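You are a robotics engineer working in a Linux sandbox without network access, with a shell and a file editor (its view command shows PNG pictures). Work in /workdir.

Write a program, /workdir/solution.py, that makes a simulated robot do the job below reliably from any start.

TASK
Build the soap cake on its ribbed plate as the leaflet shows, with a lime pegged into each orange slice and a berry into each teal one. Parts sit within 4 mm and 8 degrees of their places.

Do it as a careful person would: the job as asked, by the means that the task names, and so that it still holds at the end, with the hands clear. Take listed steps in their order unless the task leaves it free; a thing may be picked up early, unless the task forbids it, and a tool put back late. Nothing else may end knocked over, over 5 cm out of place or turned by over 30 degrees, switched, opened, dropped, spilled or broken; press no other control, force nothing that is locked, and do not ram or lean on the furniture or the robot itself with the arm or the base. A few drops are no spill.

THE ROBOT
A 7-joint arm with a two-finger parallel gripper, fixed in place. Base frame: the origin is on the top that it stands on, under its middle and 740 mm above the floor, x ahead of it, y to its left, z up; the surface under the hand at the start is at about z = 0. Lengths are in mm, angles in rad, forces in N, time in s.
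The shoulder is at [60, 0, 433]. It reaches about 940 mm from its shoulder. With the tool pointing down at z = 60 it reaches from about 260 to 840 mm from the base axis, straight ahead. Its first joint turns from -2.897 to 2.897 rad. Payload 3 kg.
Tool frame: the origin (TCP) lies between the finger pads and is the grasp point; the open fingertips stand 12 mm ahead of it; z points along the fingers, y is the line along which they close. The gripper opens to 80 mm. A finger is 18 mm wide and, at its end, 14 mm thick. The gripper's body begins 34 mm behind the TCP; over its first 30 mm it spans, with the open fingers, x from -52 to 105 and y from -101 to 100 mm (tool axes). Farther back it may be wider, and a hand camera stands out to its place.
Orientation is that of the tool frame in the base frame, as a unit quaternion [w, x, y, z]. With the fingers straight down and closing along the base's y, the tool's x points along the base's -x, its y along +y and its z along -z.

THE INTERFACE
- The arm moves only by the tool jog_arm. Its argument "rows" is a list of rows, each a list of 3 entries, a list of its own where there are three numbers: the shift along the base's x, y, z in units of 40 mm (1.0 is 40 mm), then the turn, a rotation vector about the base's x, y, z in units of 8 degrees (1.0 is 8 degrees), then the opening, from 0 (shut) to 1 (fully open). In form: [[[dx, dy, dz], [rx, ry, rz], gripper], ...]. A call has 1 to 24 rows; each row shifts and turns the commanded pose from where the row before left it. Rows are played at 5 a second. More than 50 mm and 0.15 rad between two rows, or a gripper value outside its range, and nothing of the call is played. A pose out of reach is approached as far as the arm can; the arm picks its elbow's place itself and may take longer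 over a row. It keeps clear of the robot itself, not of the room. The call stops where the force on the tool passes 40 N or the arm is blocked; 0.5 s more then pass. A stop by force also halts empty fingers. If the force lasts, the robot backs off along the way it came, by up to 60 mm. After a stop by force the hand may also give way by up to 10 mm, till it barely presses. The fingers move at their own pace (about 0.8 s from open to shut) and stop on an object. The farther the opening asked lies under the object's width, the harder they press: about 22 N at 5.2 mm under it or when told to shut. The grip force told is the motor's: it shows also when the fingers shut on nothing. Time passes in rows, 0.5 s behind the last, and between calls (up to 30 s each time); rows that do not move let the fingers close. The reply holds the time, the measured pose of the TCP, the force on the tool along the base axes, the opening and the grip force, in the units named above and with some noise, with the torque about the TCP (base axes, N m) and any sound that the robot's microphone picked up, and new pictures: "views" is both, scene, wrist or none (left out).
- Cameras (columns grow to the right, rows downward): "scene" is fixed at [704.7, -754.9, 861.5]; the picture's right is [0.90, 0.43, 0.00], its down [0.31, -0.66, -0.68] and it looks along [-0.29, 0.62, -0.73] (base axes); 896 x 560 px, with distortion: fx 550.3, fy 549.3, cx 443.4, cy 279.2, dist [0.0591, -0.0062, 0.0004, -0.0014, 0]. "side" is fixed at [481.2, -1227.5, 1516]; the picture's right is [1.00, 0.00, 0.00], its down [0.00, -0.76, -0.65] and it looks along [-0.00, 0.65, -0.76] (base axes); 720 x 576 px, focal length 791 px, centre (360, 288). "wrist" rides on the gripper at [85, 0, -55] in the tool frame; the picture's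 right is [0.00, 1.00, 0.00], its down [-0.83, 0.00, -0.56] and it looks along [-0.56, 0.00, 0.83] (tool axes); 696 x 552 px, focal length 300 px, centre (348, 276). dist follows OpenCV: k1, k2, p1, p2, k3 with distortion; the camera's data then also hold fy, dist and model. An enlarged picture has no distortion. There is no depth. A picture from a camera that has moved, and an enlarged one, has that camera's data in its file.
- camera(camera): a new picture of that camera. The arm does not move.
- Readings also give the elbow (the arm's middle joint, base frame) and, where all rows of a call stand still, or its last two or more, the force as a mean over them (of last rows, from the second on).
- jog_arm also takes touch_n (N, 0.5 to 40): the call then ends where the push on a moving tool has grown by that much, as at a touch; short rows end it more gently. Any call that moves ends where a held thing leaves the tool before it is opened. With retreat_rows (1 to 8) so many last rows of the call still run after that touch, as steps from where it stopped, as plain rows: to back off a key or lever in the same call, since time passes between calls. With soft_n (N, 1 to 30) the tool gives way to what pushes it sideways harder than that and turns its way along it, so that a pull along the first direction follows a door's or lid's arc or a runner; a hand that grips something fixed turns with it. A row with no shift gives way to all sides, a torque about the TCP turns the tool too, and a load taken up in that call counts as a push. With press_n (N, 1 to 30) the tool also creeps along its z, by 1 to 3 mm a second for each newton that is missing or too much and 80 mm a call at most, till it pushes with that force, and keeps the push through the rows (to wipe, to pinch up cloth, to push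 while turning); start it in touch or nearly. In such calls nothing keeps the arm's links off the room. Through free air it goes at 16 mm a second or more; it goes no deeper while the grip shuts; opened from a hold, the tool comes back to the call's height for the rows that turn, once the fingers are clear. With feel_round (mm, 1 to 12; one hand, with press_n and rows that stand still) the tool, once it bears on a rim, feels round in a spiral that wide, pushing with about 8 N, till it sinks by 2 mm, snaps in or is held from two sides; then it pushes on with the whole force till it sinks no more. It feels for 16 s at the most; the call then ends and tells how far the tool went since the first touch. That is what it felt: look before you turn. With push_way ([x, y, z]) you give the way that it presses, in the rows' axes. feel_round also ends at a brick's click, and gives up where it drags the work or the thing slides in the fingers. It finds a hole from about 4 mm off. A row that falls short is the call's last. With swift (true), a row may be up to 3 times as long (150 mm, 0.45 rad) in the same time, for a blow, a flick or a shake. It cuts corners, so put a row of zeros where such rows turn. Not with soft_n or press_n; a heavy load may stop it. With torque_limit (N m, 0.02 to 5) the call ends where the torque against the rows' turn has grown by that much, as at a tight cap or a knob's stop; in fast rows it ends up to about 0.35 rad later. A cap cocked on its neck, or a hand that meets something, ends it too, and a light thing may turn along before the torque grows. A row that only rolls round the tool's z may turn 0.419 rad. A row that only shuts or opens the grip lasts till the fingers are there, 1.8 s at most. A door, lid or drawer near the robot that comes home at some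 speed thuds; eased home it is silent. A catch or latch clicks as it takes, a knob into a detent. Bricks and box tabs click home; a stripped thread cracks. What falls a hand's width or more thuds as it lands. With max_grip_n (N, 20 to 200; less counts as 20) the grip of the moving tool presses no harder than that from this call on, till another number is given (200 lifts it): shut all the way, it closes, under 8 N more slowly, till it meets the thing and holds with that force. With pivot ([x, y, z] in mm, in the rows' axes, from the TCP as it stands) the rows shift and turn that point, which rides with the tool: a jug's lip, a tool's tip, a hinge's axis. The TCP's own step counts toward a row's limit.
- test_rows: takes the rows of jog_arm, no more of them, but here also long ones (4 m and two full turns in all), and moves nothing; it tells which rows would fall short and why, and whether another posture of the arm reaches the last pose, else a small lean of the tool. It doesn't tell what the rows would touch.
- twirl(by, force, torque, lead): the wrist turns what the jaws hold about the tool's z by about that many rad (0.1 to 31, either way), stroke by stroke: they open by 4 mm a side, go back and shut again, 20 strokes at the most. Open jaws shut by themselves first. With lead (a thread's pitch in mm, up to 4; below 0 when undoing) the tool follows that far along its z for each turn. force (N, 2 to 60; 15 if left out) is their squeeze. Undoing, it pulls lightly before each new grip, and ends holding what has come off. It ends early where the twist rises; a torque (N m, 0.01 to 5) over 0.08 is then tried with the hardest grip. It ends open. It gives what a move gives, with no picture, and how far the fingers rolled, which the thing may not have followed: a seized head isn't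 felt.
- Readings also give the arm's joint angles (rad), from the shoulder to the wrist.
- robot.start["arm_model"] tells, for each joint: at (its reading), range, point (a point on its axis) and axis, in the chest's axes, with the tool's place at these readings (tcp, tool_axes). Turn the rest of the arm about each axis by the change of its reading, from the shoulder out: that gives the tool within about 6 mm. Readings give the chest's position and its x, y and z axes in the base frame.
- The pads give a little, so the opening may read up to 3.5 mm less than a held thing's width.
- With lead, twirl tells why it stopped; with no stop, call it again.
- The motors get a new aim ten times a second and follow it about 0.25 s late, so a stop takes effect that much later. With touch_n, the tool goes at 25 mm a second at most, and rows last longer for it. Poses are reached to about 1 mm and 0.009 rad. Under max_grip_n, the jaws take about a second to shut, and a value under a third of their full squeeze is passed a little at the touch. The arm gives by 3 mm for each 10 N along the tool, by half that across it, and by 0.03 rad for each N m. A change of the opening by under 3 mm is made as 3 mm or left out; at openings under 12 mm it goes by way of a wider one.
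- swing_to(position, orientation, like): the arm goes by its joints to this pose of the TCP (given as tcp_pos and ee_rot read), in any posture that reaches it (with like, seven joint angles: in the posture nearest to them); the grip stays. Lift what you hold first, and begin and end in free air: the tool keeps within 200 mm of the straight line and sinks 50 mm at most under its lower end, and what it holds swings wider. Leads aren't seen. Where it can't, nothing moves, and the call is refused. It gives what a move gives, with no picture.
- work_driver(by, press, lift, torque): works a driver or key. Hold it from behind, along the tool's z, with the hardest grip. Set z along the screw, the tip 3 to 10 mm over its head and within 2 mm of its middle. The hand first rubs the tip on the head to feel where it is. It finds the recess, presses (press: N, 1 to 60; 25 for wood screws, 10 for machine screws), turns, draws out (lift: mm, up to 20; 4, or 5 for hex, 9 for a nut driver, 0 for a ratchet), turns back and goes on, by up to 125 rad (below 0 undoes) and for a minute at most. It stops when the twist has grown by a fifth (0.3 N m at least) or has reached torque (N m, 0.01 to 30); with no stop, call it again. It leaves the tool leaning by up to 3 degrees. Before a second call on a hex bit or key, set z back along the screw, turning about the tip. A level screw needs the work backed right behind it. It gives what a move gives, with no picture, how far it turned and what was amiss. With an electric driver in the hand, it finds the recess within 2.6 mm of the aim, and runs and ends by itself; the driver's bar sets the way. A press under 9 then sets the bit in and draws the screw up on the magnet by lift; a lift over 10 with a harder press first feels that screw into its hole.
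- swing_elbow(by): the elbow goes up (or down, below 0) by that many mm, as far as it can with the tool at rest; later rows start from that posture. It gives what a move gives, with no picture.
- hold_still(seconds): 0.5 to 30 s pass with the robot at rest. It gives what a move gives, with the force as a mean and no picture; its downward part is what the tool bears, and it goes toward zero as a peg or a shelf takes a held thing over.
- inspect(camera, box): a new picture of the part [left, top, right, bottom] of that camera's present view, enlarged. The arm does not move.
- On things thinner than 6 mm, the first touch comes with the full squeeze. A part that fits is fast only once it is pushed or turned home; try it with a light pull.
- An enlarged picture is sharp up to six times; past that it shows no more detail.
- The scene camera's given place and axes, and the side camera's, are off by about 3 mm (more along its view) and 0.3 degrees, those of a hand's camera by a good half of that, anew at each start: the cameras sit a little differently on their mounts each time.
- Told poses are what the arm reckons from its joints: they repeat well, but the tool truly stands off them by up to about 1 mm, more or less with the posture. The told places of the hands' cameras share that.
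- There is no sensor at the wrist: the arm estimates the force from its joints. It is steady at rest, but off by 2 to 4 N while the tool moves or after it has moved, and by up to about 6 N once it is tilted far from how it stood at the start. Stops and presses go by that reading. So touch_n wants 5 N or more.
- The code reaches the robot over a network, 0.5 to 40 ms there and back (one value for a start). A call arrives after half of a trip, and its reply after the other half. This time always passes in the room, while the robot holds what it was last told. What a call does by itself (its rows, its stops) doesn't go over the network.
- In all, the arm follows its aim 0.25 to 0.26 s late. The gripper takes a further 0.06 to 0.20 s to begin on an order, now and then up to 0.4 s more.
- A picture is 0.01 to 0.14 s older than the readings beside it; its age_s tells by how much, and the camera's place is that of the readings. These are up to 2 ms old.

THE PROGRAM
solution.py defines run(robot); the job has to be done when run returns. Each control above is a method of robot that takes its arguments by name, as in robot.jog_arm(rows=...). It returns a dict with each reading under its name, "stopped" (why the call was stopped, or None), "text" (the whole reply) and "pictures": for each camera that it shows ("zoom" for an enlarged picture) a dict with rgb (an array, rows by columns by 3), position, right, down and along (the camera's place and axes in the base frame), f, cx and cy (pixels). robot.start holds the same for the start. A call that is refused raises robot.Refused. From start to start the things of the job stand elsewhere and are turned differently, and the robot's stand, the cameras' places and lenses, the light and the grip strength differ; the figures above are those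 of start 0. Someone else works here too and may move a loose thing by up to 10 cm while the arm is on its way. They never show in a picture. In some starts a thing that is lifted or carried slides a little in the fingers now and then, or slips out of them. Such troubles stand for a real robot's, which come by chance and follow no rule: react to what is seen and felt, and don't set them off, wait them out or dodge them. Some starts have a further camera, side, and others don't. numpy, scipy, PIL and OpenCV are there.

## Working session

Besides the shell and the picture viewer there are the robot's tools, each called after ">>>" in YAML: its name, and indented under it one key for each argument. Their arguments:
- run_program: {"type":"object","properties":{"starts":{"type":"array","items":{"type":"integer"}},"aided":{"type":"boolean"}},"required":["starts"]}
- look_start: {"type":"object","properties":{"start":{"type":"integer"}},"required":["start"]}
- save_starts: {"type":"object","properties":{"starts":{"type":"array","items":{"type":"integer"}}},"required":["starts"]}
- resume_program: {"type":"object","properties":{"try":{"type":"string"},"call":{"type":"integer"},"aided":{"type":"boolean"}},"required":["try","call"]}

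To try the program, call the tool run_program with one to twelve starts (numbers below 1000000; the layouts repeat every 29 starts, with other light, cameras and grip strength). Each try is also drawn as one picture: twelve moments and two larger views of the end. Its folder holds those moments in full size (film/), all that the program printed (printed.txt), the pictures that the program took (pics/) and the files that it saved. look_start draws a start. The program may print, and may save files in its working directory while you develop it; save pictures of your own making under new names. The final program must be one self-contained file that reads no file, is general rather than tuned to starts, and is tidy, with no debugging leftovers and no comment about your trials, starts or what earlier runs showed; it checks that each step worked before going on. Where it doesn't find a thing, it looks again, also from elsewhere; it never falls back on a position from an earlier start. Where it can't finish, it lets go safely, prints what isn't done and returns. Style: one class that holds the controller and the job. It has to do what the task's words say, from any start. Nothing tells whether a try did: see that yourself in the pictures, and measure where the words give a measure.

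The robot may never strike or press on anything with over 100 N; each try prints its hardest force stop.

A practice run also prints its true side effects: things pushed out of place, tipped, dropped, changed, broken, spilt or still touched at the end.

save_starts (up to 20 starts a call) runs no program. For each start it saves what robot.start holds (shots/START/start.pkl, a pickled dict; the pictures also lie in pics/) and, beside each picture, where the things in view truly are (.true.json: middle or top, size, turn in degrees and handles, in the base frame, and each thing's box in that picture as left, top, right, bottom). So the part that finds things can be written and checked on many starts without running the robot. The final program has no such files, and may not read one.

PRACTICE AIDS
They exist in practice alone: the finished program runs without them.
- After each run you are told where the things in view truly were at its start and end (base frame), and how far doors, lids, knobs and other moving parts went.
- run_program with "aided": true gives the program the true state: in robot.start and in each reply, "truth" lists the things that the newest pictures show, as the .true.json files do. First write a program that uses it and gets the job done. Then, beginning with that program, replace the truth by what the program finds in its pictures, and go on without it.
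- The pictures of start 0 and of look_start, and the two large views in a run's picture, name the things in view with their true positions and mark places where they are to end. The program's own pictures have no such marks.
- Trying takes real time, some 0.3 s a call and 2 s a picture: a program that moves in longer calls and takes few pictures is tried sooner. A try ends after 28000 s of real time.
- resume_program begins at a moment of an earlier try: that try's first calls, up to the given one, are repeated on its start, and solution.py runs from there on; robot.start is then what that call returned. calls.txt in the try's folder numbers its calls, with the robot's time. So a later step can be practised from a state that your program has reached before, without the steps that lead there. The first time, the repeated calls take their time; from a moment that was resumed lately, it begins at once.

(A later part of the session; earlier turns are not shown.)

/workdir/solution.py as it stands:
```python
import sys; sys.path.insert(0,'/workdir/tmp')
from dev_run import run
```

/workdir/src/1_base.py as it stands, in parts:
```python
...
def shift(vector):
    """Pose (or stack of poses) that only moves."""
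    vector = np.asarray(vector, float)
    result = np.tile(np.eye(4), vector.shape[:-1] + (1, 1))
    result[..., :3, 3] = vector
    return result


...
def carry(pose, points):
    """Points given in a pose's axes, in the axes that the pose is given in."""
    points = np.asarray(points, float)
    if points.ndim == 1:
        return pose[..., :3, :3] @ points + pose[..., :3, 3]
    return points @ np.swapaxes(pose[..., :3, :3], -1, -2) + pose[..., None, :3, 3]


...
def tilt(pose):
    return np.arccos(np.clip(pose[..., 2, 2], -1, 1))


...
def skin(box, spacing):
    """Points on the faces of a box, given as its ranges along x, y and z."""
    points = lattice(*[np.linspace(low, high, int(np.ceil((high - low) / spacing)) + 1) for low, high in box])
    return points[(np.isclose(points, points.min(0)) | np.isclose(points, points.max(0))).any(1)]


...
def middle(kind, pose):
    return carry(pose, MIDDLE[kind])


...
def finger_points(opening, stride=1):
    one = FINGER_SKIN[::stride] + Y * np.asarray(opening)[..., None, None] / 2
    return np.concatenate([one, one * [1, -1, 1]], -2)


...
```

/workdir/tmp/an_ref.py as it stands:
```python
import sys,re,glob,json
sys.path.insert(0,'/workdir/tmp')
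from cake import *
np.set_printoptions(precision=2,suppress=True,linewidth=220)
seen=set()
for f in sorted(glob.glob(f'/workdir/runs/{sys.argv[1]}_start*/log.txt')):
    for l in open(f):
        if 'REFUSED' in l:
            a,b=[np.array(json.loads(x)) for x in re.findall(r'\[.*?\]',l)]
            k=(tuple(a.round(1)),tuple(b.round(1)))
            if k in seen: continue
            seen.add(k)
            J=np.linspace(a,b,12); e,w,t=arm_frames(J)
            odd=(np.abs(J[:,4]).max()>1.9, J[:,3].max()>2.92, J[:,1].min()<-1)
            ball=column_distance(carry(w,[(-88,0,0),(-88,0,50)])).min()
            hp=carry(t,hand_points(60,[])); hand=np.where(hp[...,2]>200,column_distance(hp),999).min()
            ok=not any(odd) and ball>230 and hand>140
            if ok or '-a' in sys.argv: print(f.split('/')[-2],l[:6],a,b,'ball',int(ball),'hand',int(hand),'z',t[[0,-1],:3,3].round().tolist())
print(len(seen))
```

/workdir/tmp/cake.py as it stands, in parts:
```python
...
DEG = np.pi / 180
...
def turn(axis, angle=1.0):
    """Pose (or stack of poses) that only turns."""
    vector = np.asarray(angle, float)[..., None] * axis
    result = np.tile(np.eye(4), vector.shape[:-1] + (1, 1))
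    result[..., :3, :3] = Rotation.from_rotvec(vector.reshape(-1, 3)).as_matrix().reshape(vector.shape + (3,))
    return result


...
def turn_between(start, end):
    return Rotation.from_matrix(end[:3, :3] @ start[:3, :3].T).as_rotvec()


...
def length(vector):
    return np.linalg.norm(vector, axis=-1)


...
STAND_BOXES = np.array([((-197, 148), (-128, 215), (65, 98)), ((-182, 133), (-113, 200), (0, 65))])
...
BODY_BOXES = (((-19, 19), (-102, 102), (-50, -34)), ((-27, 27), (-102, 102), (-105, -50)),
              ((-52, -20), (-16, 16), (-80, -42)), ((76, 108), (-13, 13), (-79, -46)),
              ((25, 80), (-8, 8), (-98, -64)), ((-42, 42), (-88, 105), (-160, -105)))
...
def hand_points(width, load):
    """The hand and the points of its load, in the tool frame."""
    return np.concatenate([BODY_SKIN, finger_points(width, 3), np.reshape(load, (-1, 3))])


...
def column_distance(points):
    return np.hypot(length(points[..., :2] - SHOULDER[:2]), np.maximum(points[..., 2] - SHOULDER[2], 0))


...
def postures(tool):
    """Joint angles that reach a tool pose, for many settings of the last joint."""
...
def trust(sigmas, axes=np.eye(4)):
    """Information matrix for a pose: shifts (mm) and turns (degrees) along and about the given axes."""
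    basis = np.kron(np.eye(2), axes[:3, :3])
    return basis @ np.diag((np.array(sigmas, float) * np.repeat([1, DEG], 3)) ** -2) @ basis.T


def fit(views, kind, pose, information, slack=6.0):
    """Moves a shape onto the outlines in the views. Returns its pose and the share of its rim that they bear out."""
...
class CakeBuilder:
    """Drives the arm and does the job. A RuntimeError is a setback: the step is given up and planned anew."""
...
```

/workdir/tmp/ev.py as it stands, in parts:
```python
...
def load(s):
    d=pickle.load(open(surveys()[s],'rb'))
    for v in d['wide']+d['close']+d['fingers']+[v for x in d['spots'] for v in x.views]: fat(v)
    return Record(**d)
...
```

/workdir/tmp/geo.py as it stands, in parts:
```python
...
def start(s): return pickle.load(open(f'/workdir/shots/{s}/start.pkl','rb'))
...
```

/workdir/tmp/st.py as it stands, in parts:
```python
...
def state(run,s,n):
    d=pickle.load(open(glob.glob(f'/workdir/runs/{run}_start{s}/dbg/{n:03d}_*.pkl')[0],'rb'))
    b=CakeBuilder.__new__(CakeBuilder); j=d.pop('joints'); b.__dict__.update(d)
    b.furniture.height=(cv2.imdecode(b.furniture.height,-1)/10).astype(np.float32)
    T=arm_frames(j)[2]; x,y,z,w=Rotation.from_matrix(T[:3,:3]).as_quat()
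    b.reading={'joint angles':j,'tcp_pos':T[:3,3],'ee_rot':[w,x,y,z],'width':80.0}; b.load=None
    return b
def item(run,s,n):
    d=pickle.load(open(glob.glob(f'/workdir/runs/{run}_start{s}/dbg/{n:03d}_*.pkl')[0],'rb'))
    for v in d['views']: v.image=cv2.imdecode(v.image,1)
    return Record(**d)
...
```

```bash
cd /workdir; python3 tmp/st.py 015 9#74 9#136 9#137 9#142 9#143 9#148; python3 tmp/lg.py 015 9 -a 935 1100 | grep "hole\|confirm" | cut -c1-100
```

```text
 950 hole deliver #148 [2.5 1.5 0.7]
 959 fit confirm cream #149 d [1.1 0.7 0.4] r [-0.3 0.3 -1.3] sup 0.93
 975 hole deliver #154 [2.3 1.9 0.7]
 984 fit confirm cream #155 d [ 0.9 -0.3 0.4] r [-0.2 0.1 -1.7] sup 0.94
 1000 hole deliver #160 [2.1 1.6 0.6]
 1010 fit confirm cream #161 d [0.7 0.1 0.4] r [-0.6 -0.2 0.5] sup 0.95
 1026 hole deliver #166 [2.6 0.7 0.7]
 1034 fit confirm cream #167 d [1.1 0.6 0.5] r [-0.2 -0.5 1.9] sup 0.92
 1050 hole deliver #172 [2.6 1. 0.7]
 1060 fit confirm cream #173 d [ 0.5 -0.3 0.2] r [-0.3 -0.1 1.5] sup 0.95
 1075 hole deliver #178 [2.6 0.2 0.7]
 1084 fit confirm cream #179 d [0.4 0.8 0.2] r [ 0.1 -0.1 0. ] sup 0.96
 1100 hole deliver #184 [2.7 0.5 0.7]
```

View /workdir/tmp/m0.png

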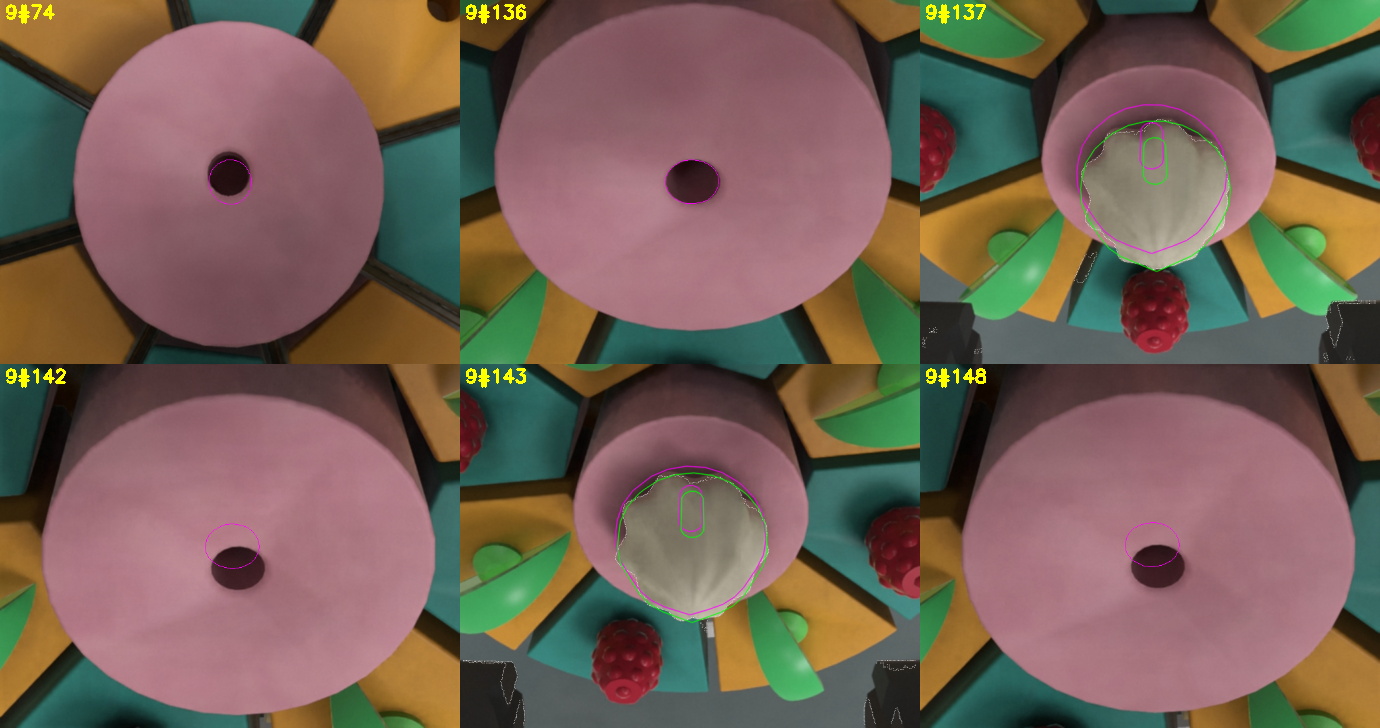

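```bash
cd /workdir; tail -12 runs/015_start9/log.txt | sed 's/  */ /g' | cut -c1-130; cat > tmp/a1.py <<'E'
from st import *
import os
b=state('015',9,138); print('plate',b.plate[:3,3])
last=max(int(os.path.basename(f)[:3]) for f in glob.glob('/workdir/runs/015_start9/dbg/*inspect*'))
for n in (83,last):
    d=item('015',9,n)
    T,s=fit(d.views,'core',b.plate@shift(25*Z),trust([5,5,3,6,6,10]),5.0)
    print(n,T[:3,3]-b.plate[:3,3],carry(T,57.7*Z)-b.plate[:3,3],np.degrees(tilt(T)),s)
print(middle('cream',d.after)-b.plate[:3,3],d.after[:3,3]-b.plate[:3,3],np.degrees(tilt(d.after)))
E
cd tmp; python3 a1.py
```

```text
 1708 fit confirm cream #329 d [ 0.2 -0.4 -0. ] r [-0. 0.3 0.3] sup 0.94
 1708 INSPECT
 1723 fit inspect lime #330 d [-0.4 -0.5 -0.1] r [-1.2 0.6 0. ] sup 0.82
 1723 fit inspect berry #331 d [-0.1 0.1 -0.1] r [-0.4 0.2 0.4] sup 0.82
 1723 fit inspect lime #332 d [-0.4 0.7 -0.8] r [0.9 1.1 0.3] sup 0.70
 1723 fit inspect berry #333 d [-0.3 0. 0. ] r [-0.3 -1.1 -4. ] sup 0.85
 1723 fit inspect lime #334 d [ 0. -0.2 -0.3] r [-0.7 -0.1 -0.2] sup 0.84
 1723 fit inspect berry #335 d [-0.2 0.1 -0.4] r [-0. -0.7 1. ] sup 0.88
 1723 fit inspect lime #336 d [-0. -0.1 -0.3] r [ 1.6 1.7 -0. ] sup 0.84
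 1723 fit inspect berry #337 d [-0. -0.1 -0.1] r [-1.5 0.7 -2.8] sup 0.86
 1723 fit inspect cream #338 d [-0.4 -0.4 0.5] r [ 1.5 0.5 -0.1] sup 0.93
 1723 ### The cake is complete.
plate [466.14  85.99   0.  ]
83 [-1.   -0.06 25.14] [-1.2  -0.1  82.84] 0.20304171027067944 0.6274336277200875
338 [ 0.83  1.89 24.98] [ 0.19  2.52 82.67] 0.8932691476121047 0.5479376576096326
[-0.07  1.96 92.82] [-0.37  2.5  71.28] 1.638017465814319
```

```bash
cd /workdir; python3 tmp/st.py 015 9#133 9#134 9#135 9#338; for r in runs/013_start0 runs/013_start7; do grep -A12 "PICK cream" $r/log.txt | sed 's/  */ /g' | cut -c1-120; done
```

```text
 812 PICK cream [ 820.4 -277.4 30.2] t0 h-8 cost 1.7 w32/58 [ 818. -276. 33.] lean 22 cam 22 sl -0 -> [ 479. -100. 70.] 
 822 fit pick cream #129 d [ 0.5 -0.1 0. ] r [-0. 0. -1.3] sup 0.92
 828 descend to 0.0 short 0.8 err [ 0.4 -0. ] 0.1deg F [ 0.4 -2.7 1.7] 
 829 closed 30.8 21.9
 831 fit check_load cream #130 d [-0.1 0.3 -0.1] r [-0. 0. -0.] sup 0.67
 839 fit check_load cream #131 d [-0.1 -0.3 0.1] r [-0. 0. -0.] sup 0.66
 839 hole deliver #132 [ 0.2 -0.3 0. ]
 845 descend [ 482. -101. 95.] lean 22 cam 22 sl 0 to 2.2 short 3.0 err [-0.3 0.6] 0.2deg F [2.6 0.1 1. ] 
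 848 fit confirm cream #133 d [0.3 0.3 0.1] r [ 0.3 0.3 -1. ] sup 0.92
 848 INSPECT
 865 fit inspect lime #134 d [0.1 0.2 0.4] r [ 0.3 -0.2 0.1] sup 0.84
 865 fit inspect berry #135 d [ 0.1 -0. -0.1] r [-0.7 -0.2 -1.7] sup 0.86
 865 fit inspect lime #136 d [-0. 0.1 -0.9] r [-1.3 1.4 -0.1] sup 0.73
 871 PICK cream [ 366.7 -682.6 30.9] t0 h-7 cost 0.5 w32/58 [ 366. -683. 34.] lean 8 cam 8 sl 0 -> [ 269. -311. 70.] 2s 
 884 fit pick cream #137 d [ 0.1 0.2 -0. ] r [0. 0. 0.2] sup 0.96
 890 descend to 0.0 short -0.2 err [0.1 0.3] 0.4deg F [-1.4 -0.8 -1.5] 
 892 closed 30.8 22.3
 895 fit check_load cream #138 d [ 0. -0.1 0.1] r [-0.1 -0. -0. ] sup 0.68
 901 fit check_load cream #139 d [-0.3 0. -0.3] r [-0.1 -0. -0.1] sup 0.74
 901 hole deliver #140 [ 0.3 -0.2 0.1]
 904 stopped jog_arm stopped in row 10: the force on the tool changed by as much as was asked; the commanded pose now li
 907 descend [ 270. -312. 95.] lean 8 cam 8 sl 1 to 1.2 short 2.1 err [-0.4 0.7] 0.3deg F [ 0.2 1.4 -2. ] STOP
 910 fit confirm cream #141 d [-0.8 -0.7 -0. ] r [-0.6 0. 1.2] sup 0.96
 910 INSPECT
 926 fit inspect lime #142 d [-0. 0.2 -0.2] r [ 0.1 -0.4 0.1] sup 0.84
 926 fit inspect berry #143 d [ 0. -0.4 -0.3] r [-0.5 0.1 -5. ] sup 0.85
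```

View /workdir/tmp/m0.png

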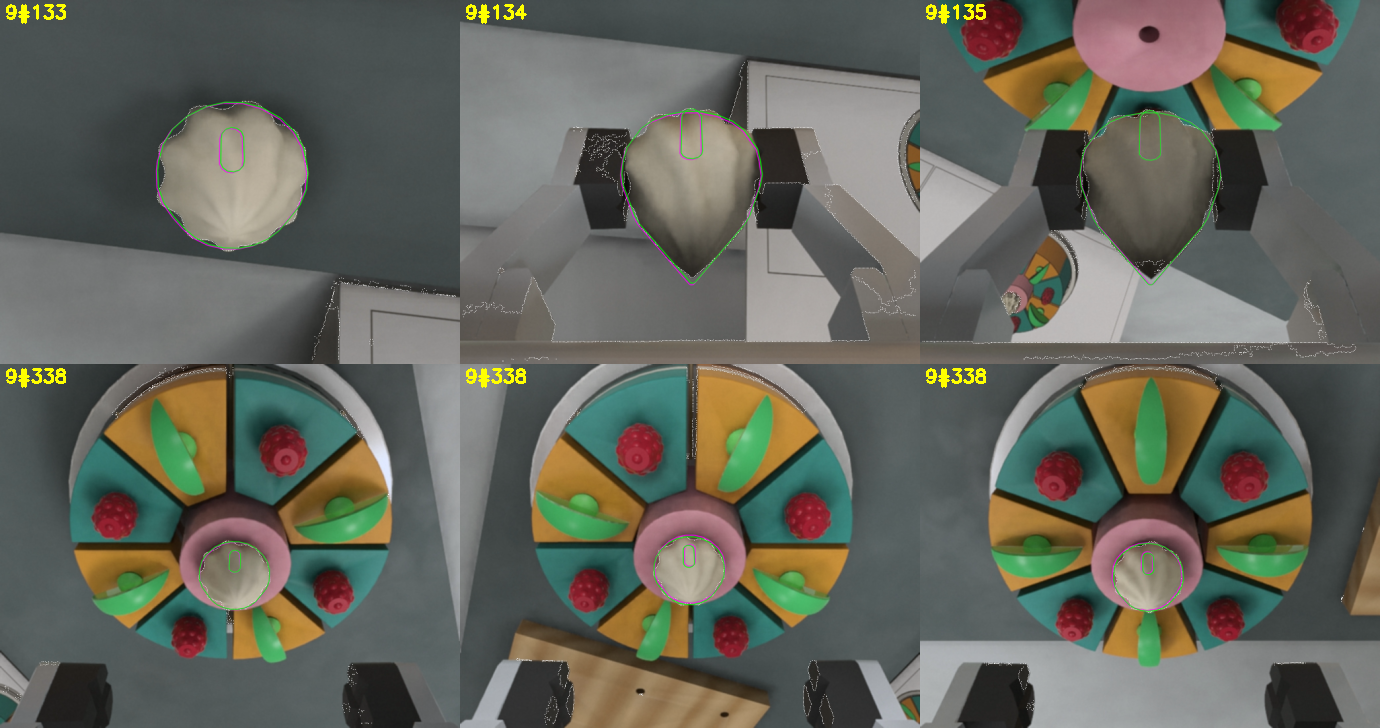

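```bash
cd /workdir; grep -n "#93\b" -A22 runs/015_start12/log.txt | sed 's/  */ /g' | cut -c1-420 | head -26; for s in 1 2 21 24 27; do grep -H "PICK.*way" runs/015_start$s/log.txt | sed 's/  */ /g' | cut -c6-170 | head -4; done
```

```text
137: 595 PICK lime [178.7 -37.7 24.9] t0 h162 cost 4.8 w46/72 [181. -39. 35.] lean 45 cam 45 sl -0 way [20. -6.] -> [424. 128. 53.] 2s #93 call 468
138- 600 fit pick lime #94 d [ 0.5 0.3 -0. ] r [ 0. 0. -0.2] sup 1.05
139- 600 test_rows would fall short: row 3 (row 3: the arm would meet the robot's body; short by 4.0 mm and 0.0 rad; no clear posture reaches the last pose from here; it does with the tool turned by [-0.07, 0.209, 0.122] rad about the base axes)
140- 600 ### Setback: the arm cannot go straight down here.
141- 600 PICK lime [179.1 -37.5 24.9] t0 h162 cost 8.8 w46/72 [182. -38. 35.] lean 45 cam 45 sl 0 way [20. -6.] -> [424. 128. 53.] 1s #95 call 473
142- 603 fit pick lime #96 d [ 0.2 -0.3 -0. ] r [ 0. -0. -0.] sup 1.05
143- 610 descend to 0.0 short 7.3 err [ 1.5 -0.1] 0.2deg F [-2.8 -0.2 3.4] 
144- 613 SEARCH [179. -38. 9.] {'lime': 1}
145- 639 rec lime [178.6 -37.8 25.1] t0 h163 sup 1.05 n3 #97
146- 639 ### Setback: the fingers missed a lime part.
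147- 639 PICK lime [178.6 -37.8 25.1] t0 h163 cost 3.0 ROUGH w41/67 [181. -37. 37.] lean 45 cam 45 sl -0 -> [570. 286. 9.] 5s #98 call 508
148- 655 fit pick lime #99 d [ 0.6 0.2 -0. ] r [ 0. 0. -0.3] sup 0.98
149- 655 test_rows would fall short: row 1, 2, 3 (row 1: the arm would meet the robot's body; short by 13.0 mm and 0.0 rad; no clear posture reaches the last pose from here; it does with the tool turned by [-0.157, 0.157, 0.122] rad about the base axes)
150- 655 ### Setback: the arm cannot go straight down here.
151- 655 PICK lime [179.2 -37.6 25.1] t0 h162 cost 6.0 ROUGH w44/70 [178. -38. 46.] lean 30 cam -30 sl -0 -> [570. 286. 9.] 6s #100 call 516
152- 663 REFUSED swing_to it found no way there; nothing moved [0.36, -0.26, -0.48, 2.99, -0.32, 1.16, 0.08] [0.61, -0.79, -0.79, 2.99, -0.48, 1.66, 0.24]
153- 671 fit pick lime #101 d [-0.9 -0.2 0.2] r [-0. -0.1 0.2] sup 1.05
154- 671 test_rows would fall short: row 1, 2 (row 1: the arm would meet the robot's body; short by 39.0 mm and 0.0 rad; another posture of the arm reaches the last pose)
155- 671 ### Setback: the arm cannot go straight down here.
156- 671 PICK lime [178.3 -37.8 25.3] t0 h162 cost 6.7 ROUGH w41/67 [181. -37. 37.] lean 45 cam 45 sl -0 -> [570. 286. 9.] 6s #102 call 526
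157- 682 REFUSED swing_to it found no way there; nothing moved [0.24, -0.32, -0.38, 2.88, 0.53, 0.95, 0.35] [0.64, -0.81, -0.81, 2.99, -0.5, 1.67, 0.26]
158- 686 fit pick lime #103 d [ 0.7 0.1 -0. ] r [ 0. 0. -0.3] sup 0.98
159- 686 test_rows would fall short: row 1, 2 (row 1: the arm would meet the robot's body; short by 27.0 mm and 0.0 rad; no clear posture reaches the last pose from here; it does with the tool turned by [-0.157, 0.157, 0.122] rad about the base axes)
```

```bash
cd /workdir; cat tmp/dev_probe.py tmp/an_probe.py; ls runs/014_start0
```

```text
import sys,pickle,time
sys.path.insert(0,'/workdir/tmp')
import numpy as np
from cake import *
def run(robot):
    b=CakeBuilder(robot); b.furniture=blank_ground((0,0),0); g=b.ground(floor=TRAVEL_FLOOR)
    rng=np.random.default_rng(int(abs(hash(robot.start['pictures']['wrist']['rgb'].tobytes()))%2**31)); out=[]; t0=time.time()
    while time.time()-t0<240:
        az=rng.uniform(-1.9,1.3); away=carry(turn(Z,az),X)
        p=SHOULDER*X+away*rng.uniform(260,330)+Z*260
        T=shift(p)@turn(Z,az+rng.normal()*0.5)@turn(Y,rng.uniform(-0.1,0.8))@turn(Z,rng.uniform(-np.pi,np.pi))@turn(Y,np.pi)
        if abs(T[2,1])>0.5: continue
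        j=best_posture(g,T,b.joints)
        if j is None or awkwardness(j)>2.5: continue
        j0=b.joints
        try: b.travel(j)
        except RuntimeError as e:
            out.append(dict(kind='swing',frm=j0,at=b.joints,to=j,err=str(e))); continue
        b.rest(); T=b.tool
        for k in range(5):
            if k<3:
                z=rng.uniform(20,60); w=carry(turn(Z,az+rng.normal()*0.3),X)
                moves=[Z*(z-T[2,3]),-w*260]
            else:
                w=carry(turn(Z,az+rng.normal()*0.3),X)
                moves=[-w*rng.uniform(80,200),Z*(10-T[2,3])]
            r=robot.test_rows(rows=[[(m/40).tolist(),[0,0,0],1.0] for m in moves])
            out.append(dict(kind='test',T=T,j=b.joints,moves=moves,text=r['text']))
    pickle.dump(out,open('probe.pkl','wb')); print(len(out))
import sys,pickle,re,collections; sys.path.insert(0,'/workdir/tmp')
from st import *
D=sum([pickle.load(open(f'/workdir/runs/014_start{s}/probe.pkl','rb')) for s in (0,9,12)],[])
S=[]
for d in D:
    if d['kind']!='test': continue
    m=re.search(r"\(row (\d): the arm would meet the robot's body; short by ([\d.]+) mm and ([\d.]+)",d['text'])
    if not m: continue
    k=int(m[1])-1; mv=d['moves']; T=shift(sum(mv[:k+1])-unit(mv[k])*float(m[2]))@d['T']
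    o=postures(T); 
    if not len(o): continue
    j=o[((o-d['j'])**2).sum(1).argmin()]
    S.append((T,j,unit(mv[k]),float(m[2]),float(m[3])))
def boxd(P,box):
    lo,hi=np.array(box,float).T; q=np.maximum(lo-P,P-hi); return length(np.maximum(q,0))+np.minimum(q.max(-1),0)
def cold(P): return length(P-np.c_[np.full(len(P),60),np.zeros(len(P)),np.clip(P[:,2],0,433)])
PIECES=[finger_points(80)]+[skin(b,5) for b in BODY_BOXES]
if __name__=='__main__':
    R=[]
    for T,j,w,sh,ro in S:
        ds=[boxd(carry(T,p),STAND).min() for p in PIECES]; dc=[cold(carry(T,p)).min() for p in PIECES]
        e,wr,_=arm_frames(j); 
        dw=cold(np.array([carry(wr,c) for c in ((0,0,0),(0,75,0),(0,-75,0),(-88,0,0),(-88,0,50))]))
        R.append((min(ds),np.argmin(ds),min(dc),np.argmin(dc),dw.min(),dw.argmin(),j[3],ro))
    R=np.array(R); print(len(R))
    for k in range(7):
        m=R[:,1]==k
        if m.any(): print('piece',k,m.sum(),np.percentile(R[m,0],[0,10,25,50,75,90,100]).round())
    far=R[:,0]>22
    print('far from stand:',far.sum())
    for r in R[far][::4]: print(r.round(1))
calls.txt
film
film.png
pics
printed.txt
probe.pkl
solution.py
```

```bash
cd /workdir; cat > tmp/dev_probe2.py <<'E'
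import sys,pickle,time
sys.path.insert(0,'/workdir/tmp')
import numpy as np
from cake import *
def run(robot):
    b=CakeBuilder(robot); S=b.tool
    rng=np.random.default_rng(int(abs(hash(robot.start['pictures']['wrist']['rgb'].tobytes()))%2**31)); out=[]; t0=time.time()
    while time.time()-t0<420:
        n=300
        p=np.c_[rng.uniform(150,300,n),rng.uniform(-220,260,n),rng.uniform(15,130,n)]
        T=shift(p)@turn(Z,rng.uniform(-np.pi,np.pi,n))@turn(Y,np.pi+rng.uniform(-1.1,1.1,n))
        P=carry(T,hand_points(60,[]))
        col=(column_distance(P)+np.where(P[...,2]<98,999,0)).min(1); slab=length(P-np.clip(P,*STAND_BOXES[0].T)).min(1)
        ok=(P[...,2].min(1)>0)&(slab>4)&(col>70)&((col<125)|(slab<18))
        for t in T[ok&((col<125)|(rng.random(n)<.3))][:6]:
            o=postures(t)
            o=o[np.abs(o[:,4])<1.6] if len(o) else o
            if not len(o): continue
            r=robot.test_rows(rows=[[((t-S)[:3,3]/40).tolist(),(turn_between(S,t)/(8*DEG)).tolist(),60/80]])
            out.append(dict(T=t,text=r['text']))
    pickle.dump(out,open('probe.pkl','wb')); print(len(out))
E
printf 'import sys; sys.path.insert(0,"/workdir/tmp")\nfrom dev_probe2 import run\n' > solution.py
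```

```text
(no output)
```

>>> run_program:
  starts: [12,21,2]
  aided: true

```text
start 12: the program ran to its end; ended at 23 s after 2137 calls; force stops 0; side effects: none; picture: runs/016_start12/film.png
truly, at the start (base frame, mm): lemongrass soap slice middle [568.0, 190.0, 29.0], turned 117.0 degrees; pegged soap lime middle [179.0, -38.0, 25.0], turned 162.0 degrees; mint soap slice middle [347.0, 247.0, 20.0], turned 132.0 degrees; soap berry middle [174.0, -157.0, 18.0], turned -47.0 degrees; lemongrass soap slice middle [732.0, 181.0, 29.0], turned 135.0 degrees; pegged soap lime middle [224.0, 5.0, 25.0], turned 106.0 degrees; mint soap slice middle [426.0, 322.0, 20.0], turned -25.0 degrees; soap berry middle [403.0, -26.0, 26.0], turned 90.0 degrees; lemongrass soap slice middle [663.0, 225.0, 29.0], turned 35.0 degrees; pegged soap lime middle [379.0, -141.0, 29.0], turned 74.0 degrees; mint soap slice middle [662.0, 103.0, 29.0], turned 49.0 degrees; soap berry middle [250.0, -204.0, 26.0], turned -64.0 degrees; lemongrass soap slice middle [600.0, 2.0, 29.0], turned 70.0 degrees; pegged soap lime middle [438.0, -49.0, 16.0], turned -154.0 degrees; mint soap slice middle [805.0, 360.0, 26.0], turned 59.0 degrees; soap berry middle [507.0, -67.0, 26.0], turned -103.0 degrees
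truly, at the end (base frame, mm): lemongrass soap slice middle [568.0, 190.0, 29.0], turned 117.0 degrees; pegged soap lime middle [179.0, -38.0, 25.0], turned 162.0 degrees; mint soap slice middle [347.0, 247.0, 20.0], turned 132.0 degrees; soap berry middle [174.0, -157.0, 18.0], turned -47.0 degrees; lemongrass soap slice middle [732.0, 181.0, 29.0], turned 135.0 degrees; pegged soap lime middle [224.0, 5.0, 25.0], turned 106.0 degrees; mint soap slice middle [426.0, 322.0, 20.0], turned -25.0 degrees; soap berry middle [403.0, -26.0, 26.0], turned 90.0 degrees; lemongrass soap slice middle [663.0, 225.0, 29.0], turned 35.0 degrees; pegged soap lime middle [379.0, -141.0, 29.0], turned 74.0 degrees; mint soap slice middle [662.0, 103.0, 29.0], turned 49.0 degrees; soap berry middle [250.0, -204.0, 26.0], turned -64.0 degrees; lemongrass soap slice middle [600.0, 2.0, 29.0], turned 70.0 degrees; pegged soap lime middle [438.0, -49.0, 16.0], turned -154.0 degrees; mint soap slice middle [805.0, 360.0, 26.0], turned 59.0 degrees; soap berry middle [507.0, -67.0, 26.0], turned -103.0 degrees
2137

start 21: the program ran to its end; ended at 56 s after 1567 calls; force stops 0; side effects: none; picture: runs/016_start21/film.png
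truly, at the start (base frame, mm): lemongrass soap slice middle [346.0, 239.0, 20.0], turned 48.0 degrees; pegged soap lime middle [167.0, -37.0, 16.0], turned 78.0 degrees; mint soap slice middle [456.0, 446.0, 20.0], turned -50.0 degrees; soap berry middle [293.0, 148.0, 17.0], turned -37.0 degrees; lemongrass soap slice middle [754.0, 177.0, 29.0], turned 146.0 degrees; pegged soap lime middle [246.0, 62.0, 8.0], turned 155.0 degrees; mint soap slice middle [601.0, 284.0, 29.0], turned 151.0 degrees; soap berry middle [501.0, -67.0, 26.0], turned -9.0 degrees; lemongrass soap slice middle [840.0, 333.0, 25.0], turned 171.0 degrees; pegged soap lime middle [506.0, -144.0, 25.0], turned 97.0 degrees; mint soap slice middle [605.0, -18.0, 29.0], turned 32.0 degrees; soap berry middle [385.0, -211.0, 26.0], turned 114.0 degrees; lemongrass soap slice middle [645.0, 157.0, 29.0], turned 49.0 degrees; pegged soap lime middle [473.0, -131.0, 16.0], turned -68.0 degrees; mint soap slice middle [667.0, 246.0, 29.0], turned 135.0 degrees; soap berry middle [404.0, -3.0, 26.0], turned -96.0 degrees
truly, at the end (base frame, mm): lemongrass soap slice middle [346.0, 239.0, 20.0], turned 48.0 degrees; pegged soap lime middle [167.0, -37.0, 16.0], turned 78.0 degrees; mint soap slice middle [456.0, 446.0, 20.0], turned -50.0 degrees; soap berry middle [293.0, 148.0, 17.0], turned -37.0 degrees; lemongrass soap slice middle [754.0, 177.0, 29.0], turned 146.0 degrees; pegged soap lime middle [246.0, 62.0, 8.0], turned 155.0 degrees; mint soap slice middle [601.0, 284.0, 29.0], turned 151.0 degrees; soap berry middle [501.0, -67.0, 26.0], turned -9.0 degrees; lemongrass soap slice middle [840.0, 333.0, 25.0], turned 171.0 degrees; pegged soap lime middle [506.0, -144.0, 25.0],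 turned 97.0 degrees; mint soap slice middle [605.0, -18.0, 29.0], turned 32.0 degrees; soap berry middle [385.0, -211.0, 26.0], turned 114.0 degrees; lemongrass soap slice middle [645.0, 157.0, 29.0], turned 49.0 degrees; pegged soap lime middle [473.0, -131.0, 16.0], turned -68.0 degrees; mint soap slice middle [667.0, 246.0, 29.0], turned 135.0 degrees; soap berry middle [404.0, -3.0, 26.0], turned -96.0 degrees
1567

start 2: the program ran to its end; ended at 33 s after 2039 calls; force stops 0; side effects: none; picture: runs/016_start2/film.png
truly, at the start (base frame, mm): lemongrass soap slice middle [356.0, 219.0, 20.0], turned 63.0 degrees; pegged soap lime middle [160.0, -79.0, 25.0], turned 150.0 degrees; mint soap slice middle [776.0, 401.0, 24.0], turned -76.0 degrees; soap berry middle [209.0, -104.0, 26.0], turned -165.0 degrees; lemongrass soap slice middle [801.0, 114.0, 29.0], turned -132.0 degrees; pegged soap lime middle [224.0, -189.0, 25.0], turned 26.0 degrees; mint soap slice middle [578.0, 402.0, 24.0], turned 36.0 degrees; soap berry middle [503.0, -60.0, 26.0], turned 41.0 degrees; lemongrass soap slice middle [884.0, 211.0, 29.0], turned 28.0 degrees; pegged soap lime middle [445.0, -151.0, 16.0], turned -52.0 degrees; mint soap slice middle [641.0, 114.0, 29.0], turned 57.0 degrees; soap berry middle [395.0, -223.0, 26.0], turned 14.0 degrees; lemongrass soap slice middle [603.0, 182.0, 29.0], turned 135.0 degrees; pegged soap lime middle [465.0, -133.0, 25.0], turned 35.0 degrees; mint soap slice middle [691.0, 212.0, 29.0], turned -80.0 degrees; soap berry middle [554.0, 1.0, 26.0], turned 103.0 degrees
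truly, at the end (base frame, mm): lemongrass soap slice middle [356.0, 219.0, 20.0], turned 63.0 degrees; pegged soap lime middle [160.0, -79.0, 25.0], turned 150.0 degrees; mint soap slice middle [776.0, 401.0, 24.0], turned -76.0 degrees; soap berry middle [209.0, -104.0, 26.0], turned -165.0 degrees; lemongrass soap slice middle [801.0, 114.0, 29.0], turned -132.0 degrees; pegged soap lime middle [224.0, -189.0, 25.0], turned 26.0 degrees; mint soap slice middle [578.0, 402.0, 24.0], turned 36.0 degrees; soap berry middle [503.0, -60.0, 26.0], turned 41.0 degrees; lemongrass soap slice middle [884.0, 211.0, 29.0], turned 28.0 degrees; pegged soap lime middle [445.0, -151.0, 16.0], turned -52.0 degrees; mint soap slice middle [641.0, 114.0, 29.0], turned 57.0 degrees; soap berry middle [395.0, -223.0, 26.0], turned 14.0 degrees; lemongrass soap slice middle [603.0, 182.0, 29.0], turned 135.0 degrees; pegged soap lime middle [465.0, -133.0, 25.0], turned 35.0 degrees; mint soap slice middle [691.0, 212.0, 29.0], turned -80.0 degrees; soap berry middle [554.0, 1.0, 26.0], turned 103.0 degrees
2039
```

```bash
cd /workdir; cat > tmp/an_probe2.py <<'E'
import sys,pickle,re,collections; sys.path.insert(0,'/workdir/tmp')
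from st import *
D=sum([pickle.load(open(f'/workdir/runs/016_start{s}/probe.pkl','rb')) for s in (12,21,2)],[])
def verdict(t):
    if 'would fall short' not in t: return 'ok'
    if 'another posture' in t: return 'other'
    return 'body' if "meet the robot" in t else 'no'
T=np.array([d['T'] for d in D]); V=np.array([verdict(d['text']) for d in D]); good=(V=='ok')|(V=='other')
PIECES=[finger_points(60)]+[skin(b,5) for b in BODY_BOXES]
NAMES=['finger','body1','body2','rear','camera','strut','link7']
def dists():
    sl=[];co=[];cz=[]
    for p in PIECES:
        P=carry(T,p); sl.append(length(P-np.clip(P,*STAND_BOXES[0].T)).min(1)); c=column_distance(P)+np.where(P[...,2]<98,999,0); co.append(c.min(1)); cz.append(P[np.arange(len(P)),c.argmin(1)])
    return np.array(sl).T,np.array(co).T,np.array(cz).transpose(1,0,2)
if __name__=='__main__':
    print(collections.Counter(V)); print(collections.Counter(re.sub(r'[-\d.]+','N',d['text'])[:130] for d in D).most_common(6))
    sl,co,cz=dists(); pickle.dump((sl,co,cz),open('/workdir/tmp/probe2.pkl','wb'))
    for k,n in enumerate(NAMES):
        m=(sl.argmin(1)==k)&(co.min(1)>112)
        print(n,'slab',[f"{a}:{(good&m&(sl[:,k]>=a)&(sl[:,k]<a+2)).sum()}/{(m&(sl[:,k]>=a)&(sl[:,k]<a+2)).sum()}" for a in range(4,18,2)])
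    for k,n in enumerate(NAMES):
        for z0,z1 in((98,130),(130,170),(170,230),(230,400)):
            m=(co.argmin(1)==k)&(sl.min(1)>12)&(cz[:,k,2]>=z0)&(cz[:,k,2]<z1)
            if m.sum()>20: print(n,z0,[f"{a}:{(good&m&(co[:,k]>=a)&(co[:,k]<a+5)).sum()}/{(m&(co[:,k]>=a)&(co[:,k]<a+5)).sum()}" for a in range(70,125,5)])
E
cd tmp; python3 an_probe2.py
```

```text
Counter({np.str_('ok'): 4060, np.str_('other'): 836, np.str_('body'): 777, np.str_('no'): 70})
[('every row is in reach', 4060), ("would fall short: row N (row N: the arm would meet the robot's body; short by N mm and N rad; no clear posture reaches the last po", 777), ("would fall short: row N (row N: the arm would meet the robot's body; short by N mm and N rad; another posture of the arm reaches t", 578), ('would fall short: row N (row N: joint N at its end (N is at the shoulder); short by N mm and N rad; another posture of the arm rea', 187), ('would fall short: row N (row N: joint N, N at its end (N is at the shoulder); short by N mm and N rad; another posture of the arm ', 68), ('would fall short: row N (row N: joint N at its end (N is at the shoulder); short by N mm and N rad; no clear posture reaches the l', 51)]
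finger slab ['4:26/48', '6:51/65', '8:65/70', '10:60/60', '12:56/56', '14:75/75', '16:63/63']
body1 slab ['4:70/70', '6:63/63', '8:78/78', '10:73/73', '12:76/76', '14:74/74', '16:70/70']
body2 slab ['4:34/34', '6:31/31', '8:40/40', '10:24/24', '12:35/35', '14:41/41', '16:36/36']
rear slab ['4:9/9', '6:6/6', '8:4/4', '10:9/9', '12:9/9', '14:3/3', '16:2/2']
camera slab ['4:16/17', '6:13/13', '8:21/21', '10:11/11', '12:16/16', '14:21/21', '16:21/21']
strut slab ['4:0/0', '6:0/0', '8:0/0', '10:0/0', '12:0/1', '14:0/1', '16:0/0']
link7 slab ['4:5/5', '6:11/11', '8:8/8', '10:11/11', '12:5/5', '14:7/7', '16:5/5']
finger 98 ['70:0/1', '75:0/2', '80:0/4', '85:0/2', '90:5/12', '95:7/7', '100:9/10', '105:16/16', '110:21/21', '115:30/30', '120:20/20']
body1 98 ['70:0/0', '75:0/0', '80:0/1', '85:1/2', '90:5/8', '95:15/15', '100:23/23', '105:35/35', '110:29/29', '115:65/65', '120:60/60']
body1 130 ['70:0/26', '75:0/23', '80:1/36', '85:9/46', '90:26/48', '95:59/61', '100:75/75', '105:70/70', '110:86/86', '115:80/80', '120:88/88']
body2 98 ['70:0/0', '75:0/1', '80:0/0', '85:1/1', '90:0/0', '95:3/3', '100:17/17', '105:32/33', '110:51/53', '115:54/54', '120:68/68']
body2 130 ['70:0/6', '75:0/12', '80:2/18', '85:1/15', '90:14/27', '95:24/29', '100:45/45', '105:38/39', '110:50/50', '115:61/61', '120:62/62']
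body2 170 ['70:0/2', '75:0/4', '80:0/4', '85:0/4', '90:2/5', '95:10/11', '100:9/9', '105:19/19', '110:17/17', '115:35/35', '120:36/36']
rear 98 ['70:0/0', '75:0/0', '80:0/0', '85:1/1', '90:0/0', '95:2/2', '100:2/2', '105:8/8', '110:6/6', '115:5/5', '120:10/10']
rear 130 ['70:0/0', '75:0/0', '80:0/1', '85:0/0', '90:0/0', '95:1/1', '100:4/4', '105:4/4', '110:5/5', '115:10/10', '120:14/14']
camera 98 ['70:0/3', '75:0/2', '80:0/5', '85:3/8', '90:4/6', '95:8/8', '100:15/15', '105:16/16', '110:19/19', '115:28/28', '120:25/25']
camera 130 ['70:0/15', '75:0/12', '80:0/28', '85:6/33', '90:10/19', '95:31/34', '100:38/38', '105:43/43', '110:52/52', '115:58/58', '120:62/62']
camera 170 ['70:0/8', '75:0/8', '80:9/18', '85:20/30', '90:24/27', '95:30/30', '100:29/29', '105:50/50', '110:49/49', '115:69/69', '120:59/59']
camera 230 ['70:1/1', '75:2/3', '80:1/2', '85:3/3', '90:2/3', '95:2/2', '100:7/7', '105:2/2', '110:6/6', '115:5/5', '120:3/3']
link7 98 ['70:0/0', '75:0/0', '80:0/0', '85:0/0', '90:0/0', '95:1/1', '100:3/3', '105:1/1', '110:14/14', '115:9/9', '120:6/6']
link7 130 ['70:2/2', '75:5/10', '80:4/9', '85:9/9', '90:9/11', '95:11/13', '100:16/16', '105:28/29', '110:31/31', '115:43/43', '120:50/50']
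link7 170 ['70:4/20', '75:2/11', '80:5/17', '85:6/19', '90:13/20', '95:30/36', '100:31/31', '105:70/70', '110:87/88', '115:85/85', '120:122/122']
link7 230 ['70:0/2', '75:0/3', '80:0/4', '85:0/5', '90:3/6', '95:10/14', '100:9/9', '105:15/15', '110:21/21', '115:24/24', '120:40/40']
```

```bash
cd /workdir/tmp; cat > a2.py <<'E'
from an_probe2 import *
sl,co,cz=pickle.load(open('/workdir/tmp/probe2.pkl','rb'))
m=np.flatnonzero((sl[:,0]<12)&(co.min(1)>105))
P=carry(T[m],PIECES[0]); d=length(P-np.clip(P,*STAND_BOXES[0].T)); k=d.argmin(1)
loc=PIECES[0][k]; w=P[np.arange(len(m)),k]
for name,sel in (('tip z>0',loc[:,2]>0),('mid',(loc[:,2]<=0)&(loc[:,2]>-20)),('root',loc[:,2]<=-20)):
    for wn,s2 in (('low',w[:,2]<65),('side',(w[:,2]>=65)&(w[:,2]<=98)),('top',w[:,2]>98)):
        s=sel&s2
        print(name,wn,[f"{a}:{(good[m]&s&(sl[m,0]>=a)&(sl[m,0]<a+2)).sum()}/{(s&(sl[m,0]>=a)&(sl[m,0]<a+2)).sum()}" for a in range(4,12,2)])
bad=~good[m]
for i in np.flatnonzero(bad)[:14]: print(loc[i],w[i],sl[m[i],0].round(1))
low=np.flatnonzero((carry(T,PIECES[0])[...,0].min(1)<152)&(T[:,2,3]<50)&(np.abs(T[:,1,3])<110)&(co.min(1)>105)); print(len(low),good[low].sum())
for i in low[:12]: print(T[i,:3,3],carry(T[i],PIECES[0])[:,0].min().round(1),sl[i,0].round(1),good[i])
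E
python3 a2.py
```

```text
tip z>0 low ['4:3/3', '6:1/1', '8:8/8', '10:7/7']
tip z>0 side ['4:13/16', '6:25/29', '8:17/20', '10:19/20']
tip z>0 top ['4:10/27', '6:24/31', '8:35/38', '10:43/44']
mid low ['4:0/0', '6:4/4', '8:3/3', '10:8/8']
mid side ['4:2/4', '6:5/7', '8:3/3', '10:3/3']
mid top ['4:3/7', '6:7/9', '8:16/16', '10:10/10']
root low ['4:0/0', '6:1/1', '8:0/0', '10:0/0']
root side ['4:0/0', '6:0/0', '8:0/0', '10:0/0']
root top ['4:0/2', '6:2/3', '8:1/1', '10:1/1']
[-9. 44. 12.] [ 154.28 -133.63   76.48] 8.4
[ 9.   44.    7.75] [152.67 217.93  97.3 ] 5.5
[-4.5 44.  12. ] [148.09 175.92 100.29] 2.3
[-9. 44. 12.] [154.49 191.19  88.4 ] 6.5
[  6.3  56.  -13. ] [ 150.41 -129.48  101.53] 4.5
[  9. -30.  12.] [128.07 181.37 102.4 ] 4.4
[ -9. -44.  12.] [154.3   62.3   91.16] 6.3
[ -9. -44.  12.] [131.03 218.53 100.93] 4.6
[-4.5 44.  12. ] [ 125.53 -131.64   99.49] 3.9
[ -9.   -44.     7.75] [ 153.8  -126.05  100.13] 6.2
[-9. 44. 12.] [ 117.69 -131.98  101.68] 5.4
[ -9. -30.  12.] [ 146.73 -103.06  102.97] 5.0
[-10.5 -56.  -13. ] [ 133.5  -134.14   99.33] 6.3
[ -9. -44.  12.] [148.97 176.8  102.78] 4.9
5 5
[158.02 -87.84  47.1 ] 143.2 8.4 True
[161.63 105.09  40.91] 141.3 12.8 True
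[162.48 103.5   18.38] 139.7 29.1 True
[163.9   55.31  46.55] 143.9 10.3 True
[171.33 -67.4   39.16] 147.0 13.6 True
```

```bash
cd /workdir; sed -i 's/odd=(.*/odd=(np.abs(J[:,4]).max()>1.6, J[:,1].min()<-0.95)/; s/ball>230 and hand>140/ball>200 and hand>104/; s/np.where(hp\[...,2\]>200/np.where(hp[...,2]>98/' tmp/an_ref.py; python3 tmp/an_ref.py 015 | cut -c1-190
```

```text
015_start28    361 [-0.2  -0.26  0.34  2.27  0.35  1.25  0.61] [-0.61 -0.9   0.57  2.99  0.58  1.27  0.24] ball 266 hand 164 z [[497.0, 117.0, 453.0], [294.0, 0.0, 326.0]]
015_start28    362 [-0.12 -0.25  0.26  2.27  0.33  1.25  0.62] [-0.61 -0.9   0.57  2.99  0.58  1.27  0.24] ball 266 hand 164 z [[497.0, 115.0, 452.0], [294.0, 0.0, 326.0]]
126
```

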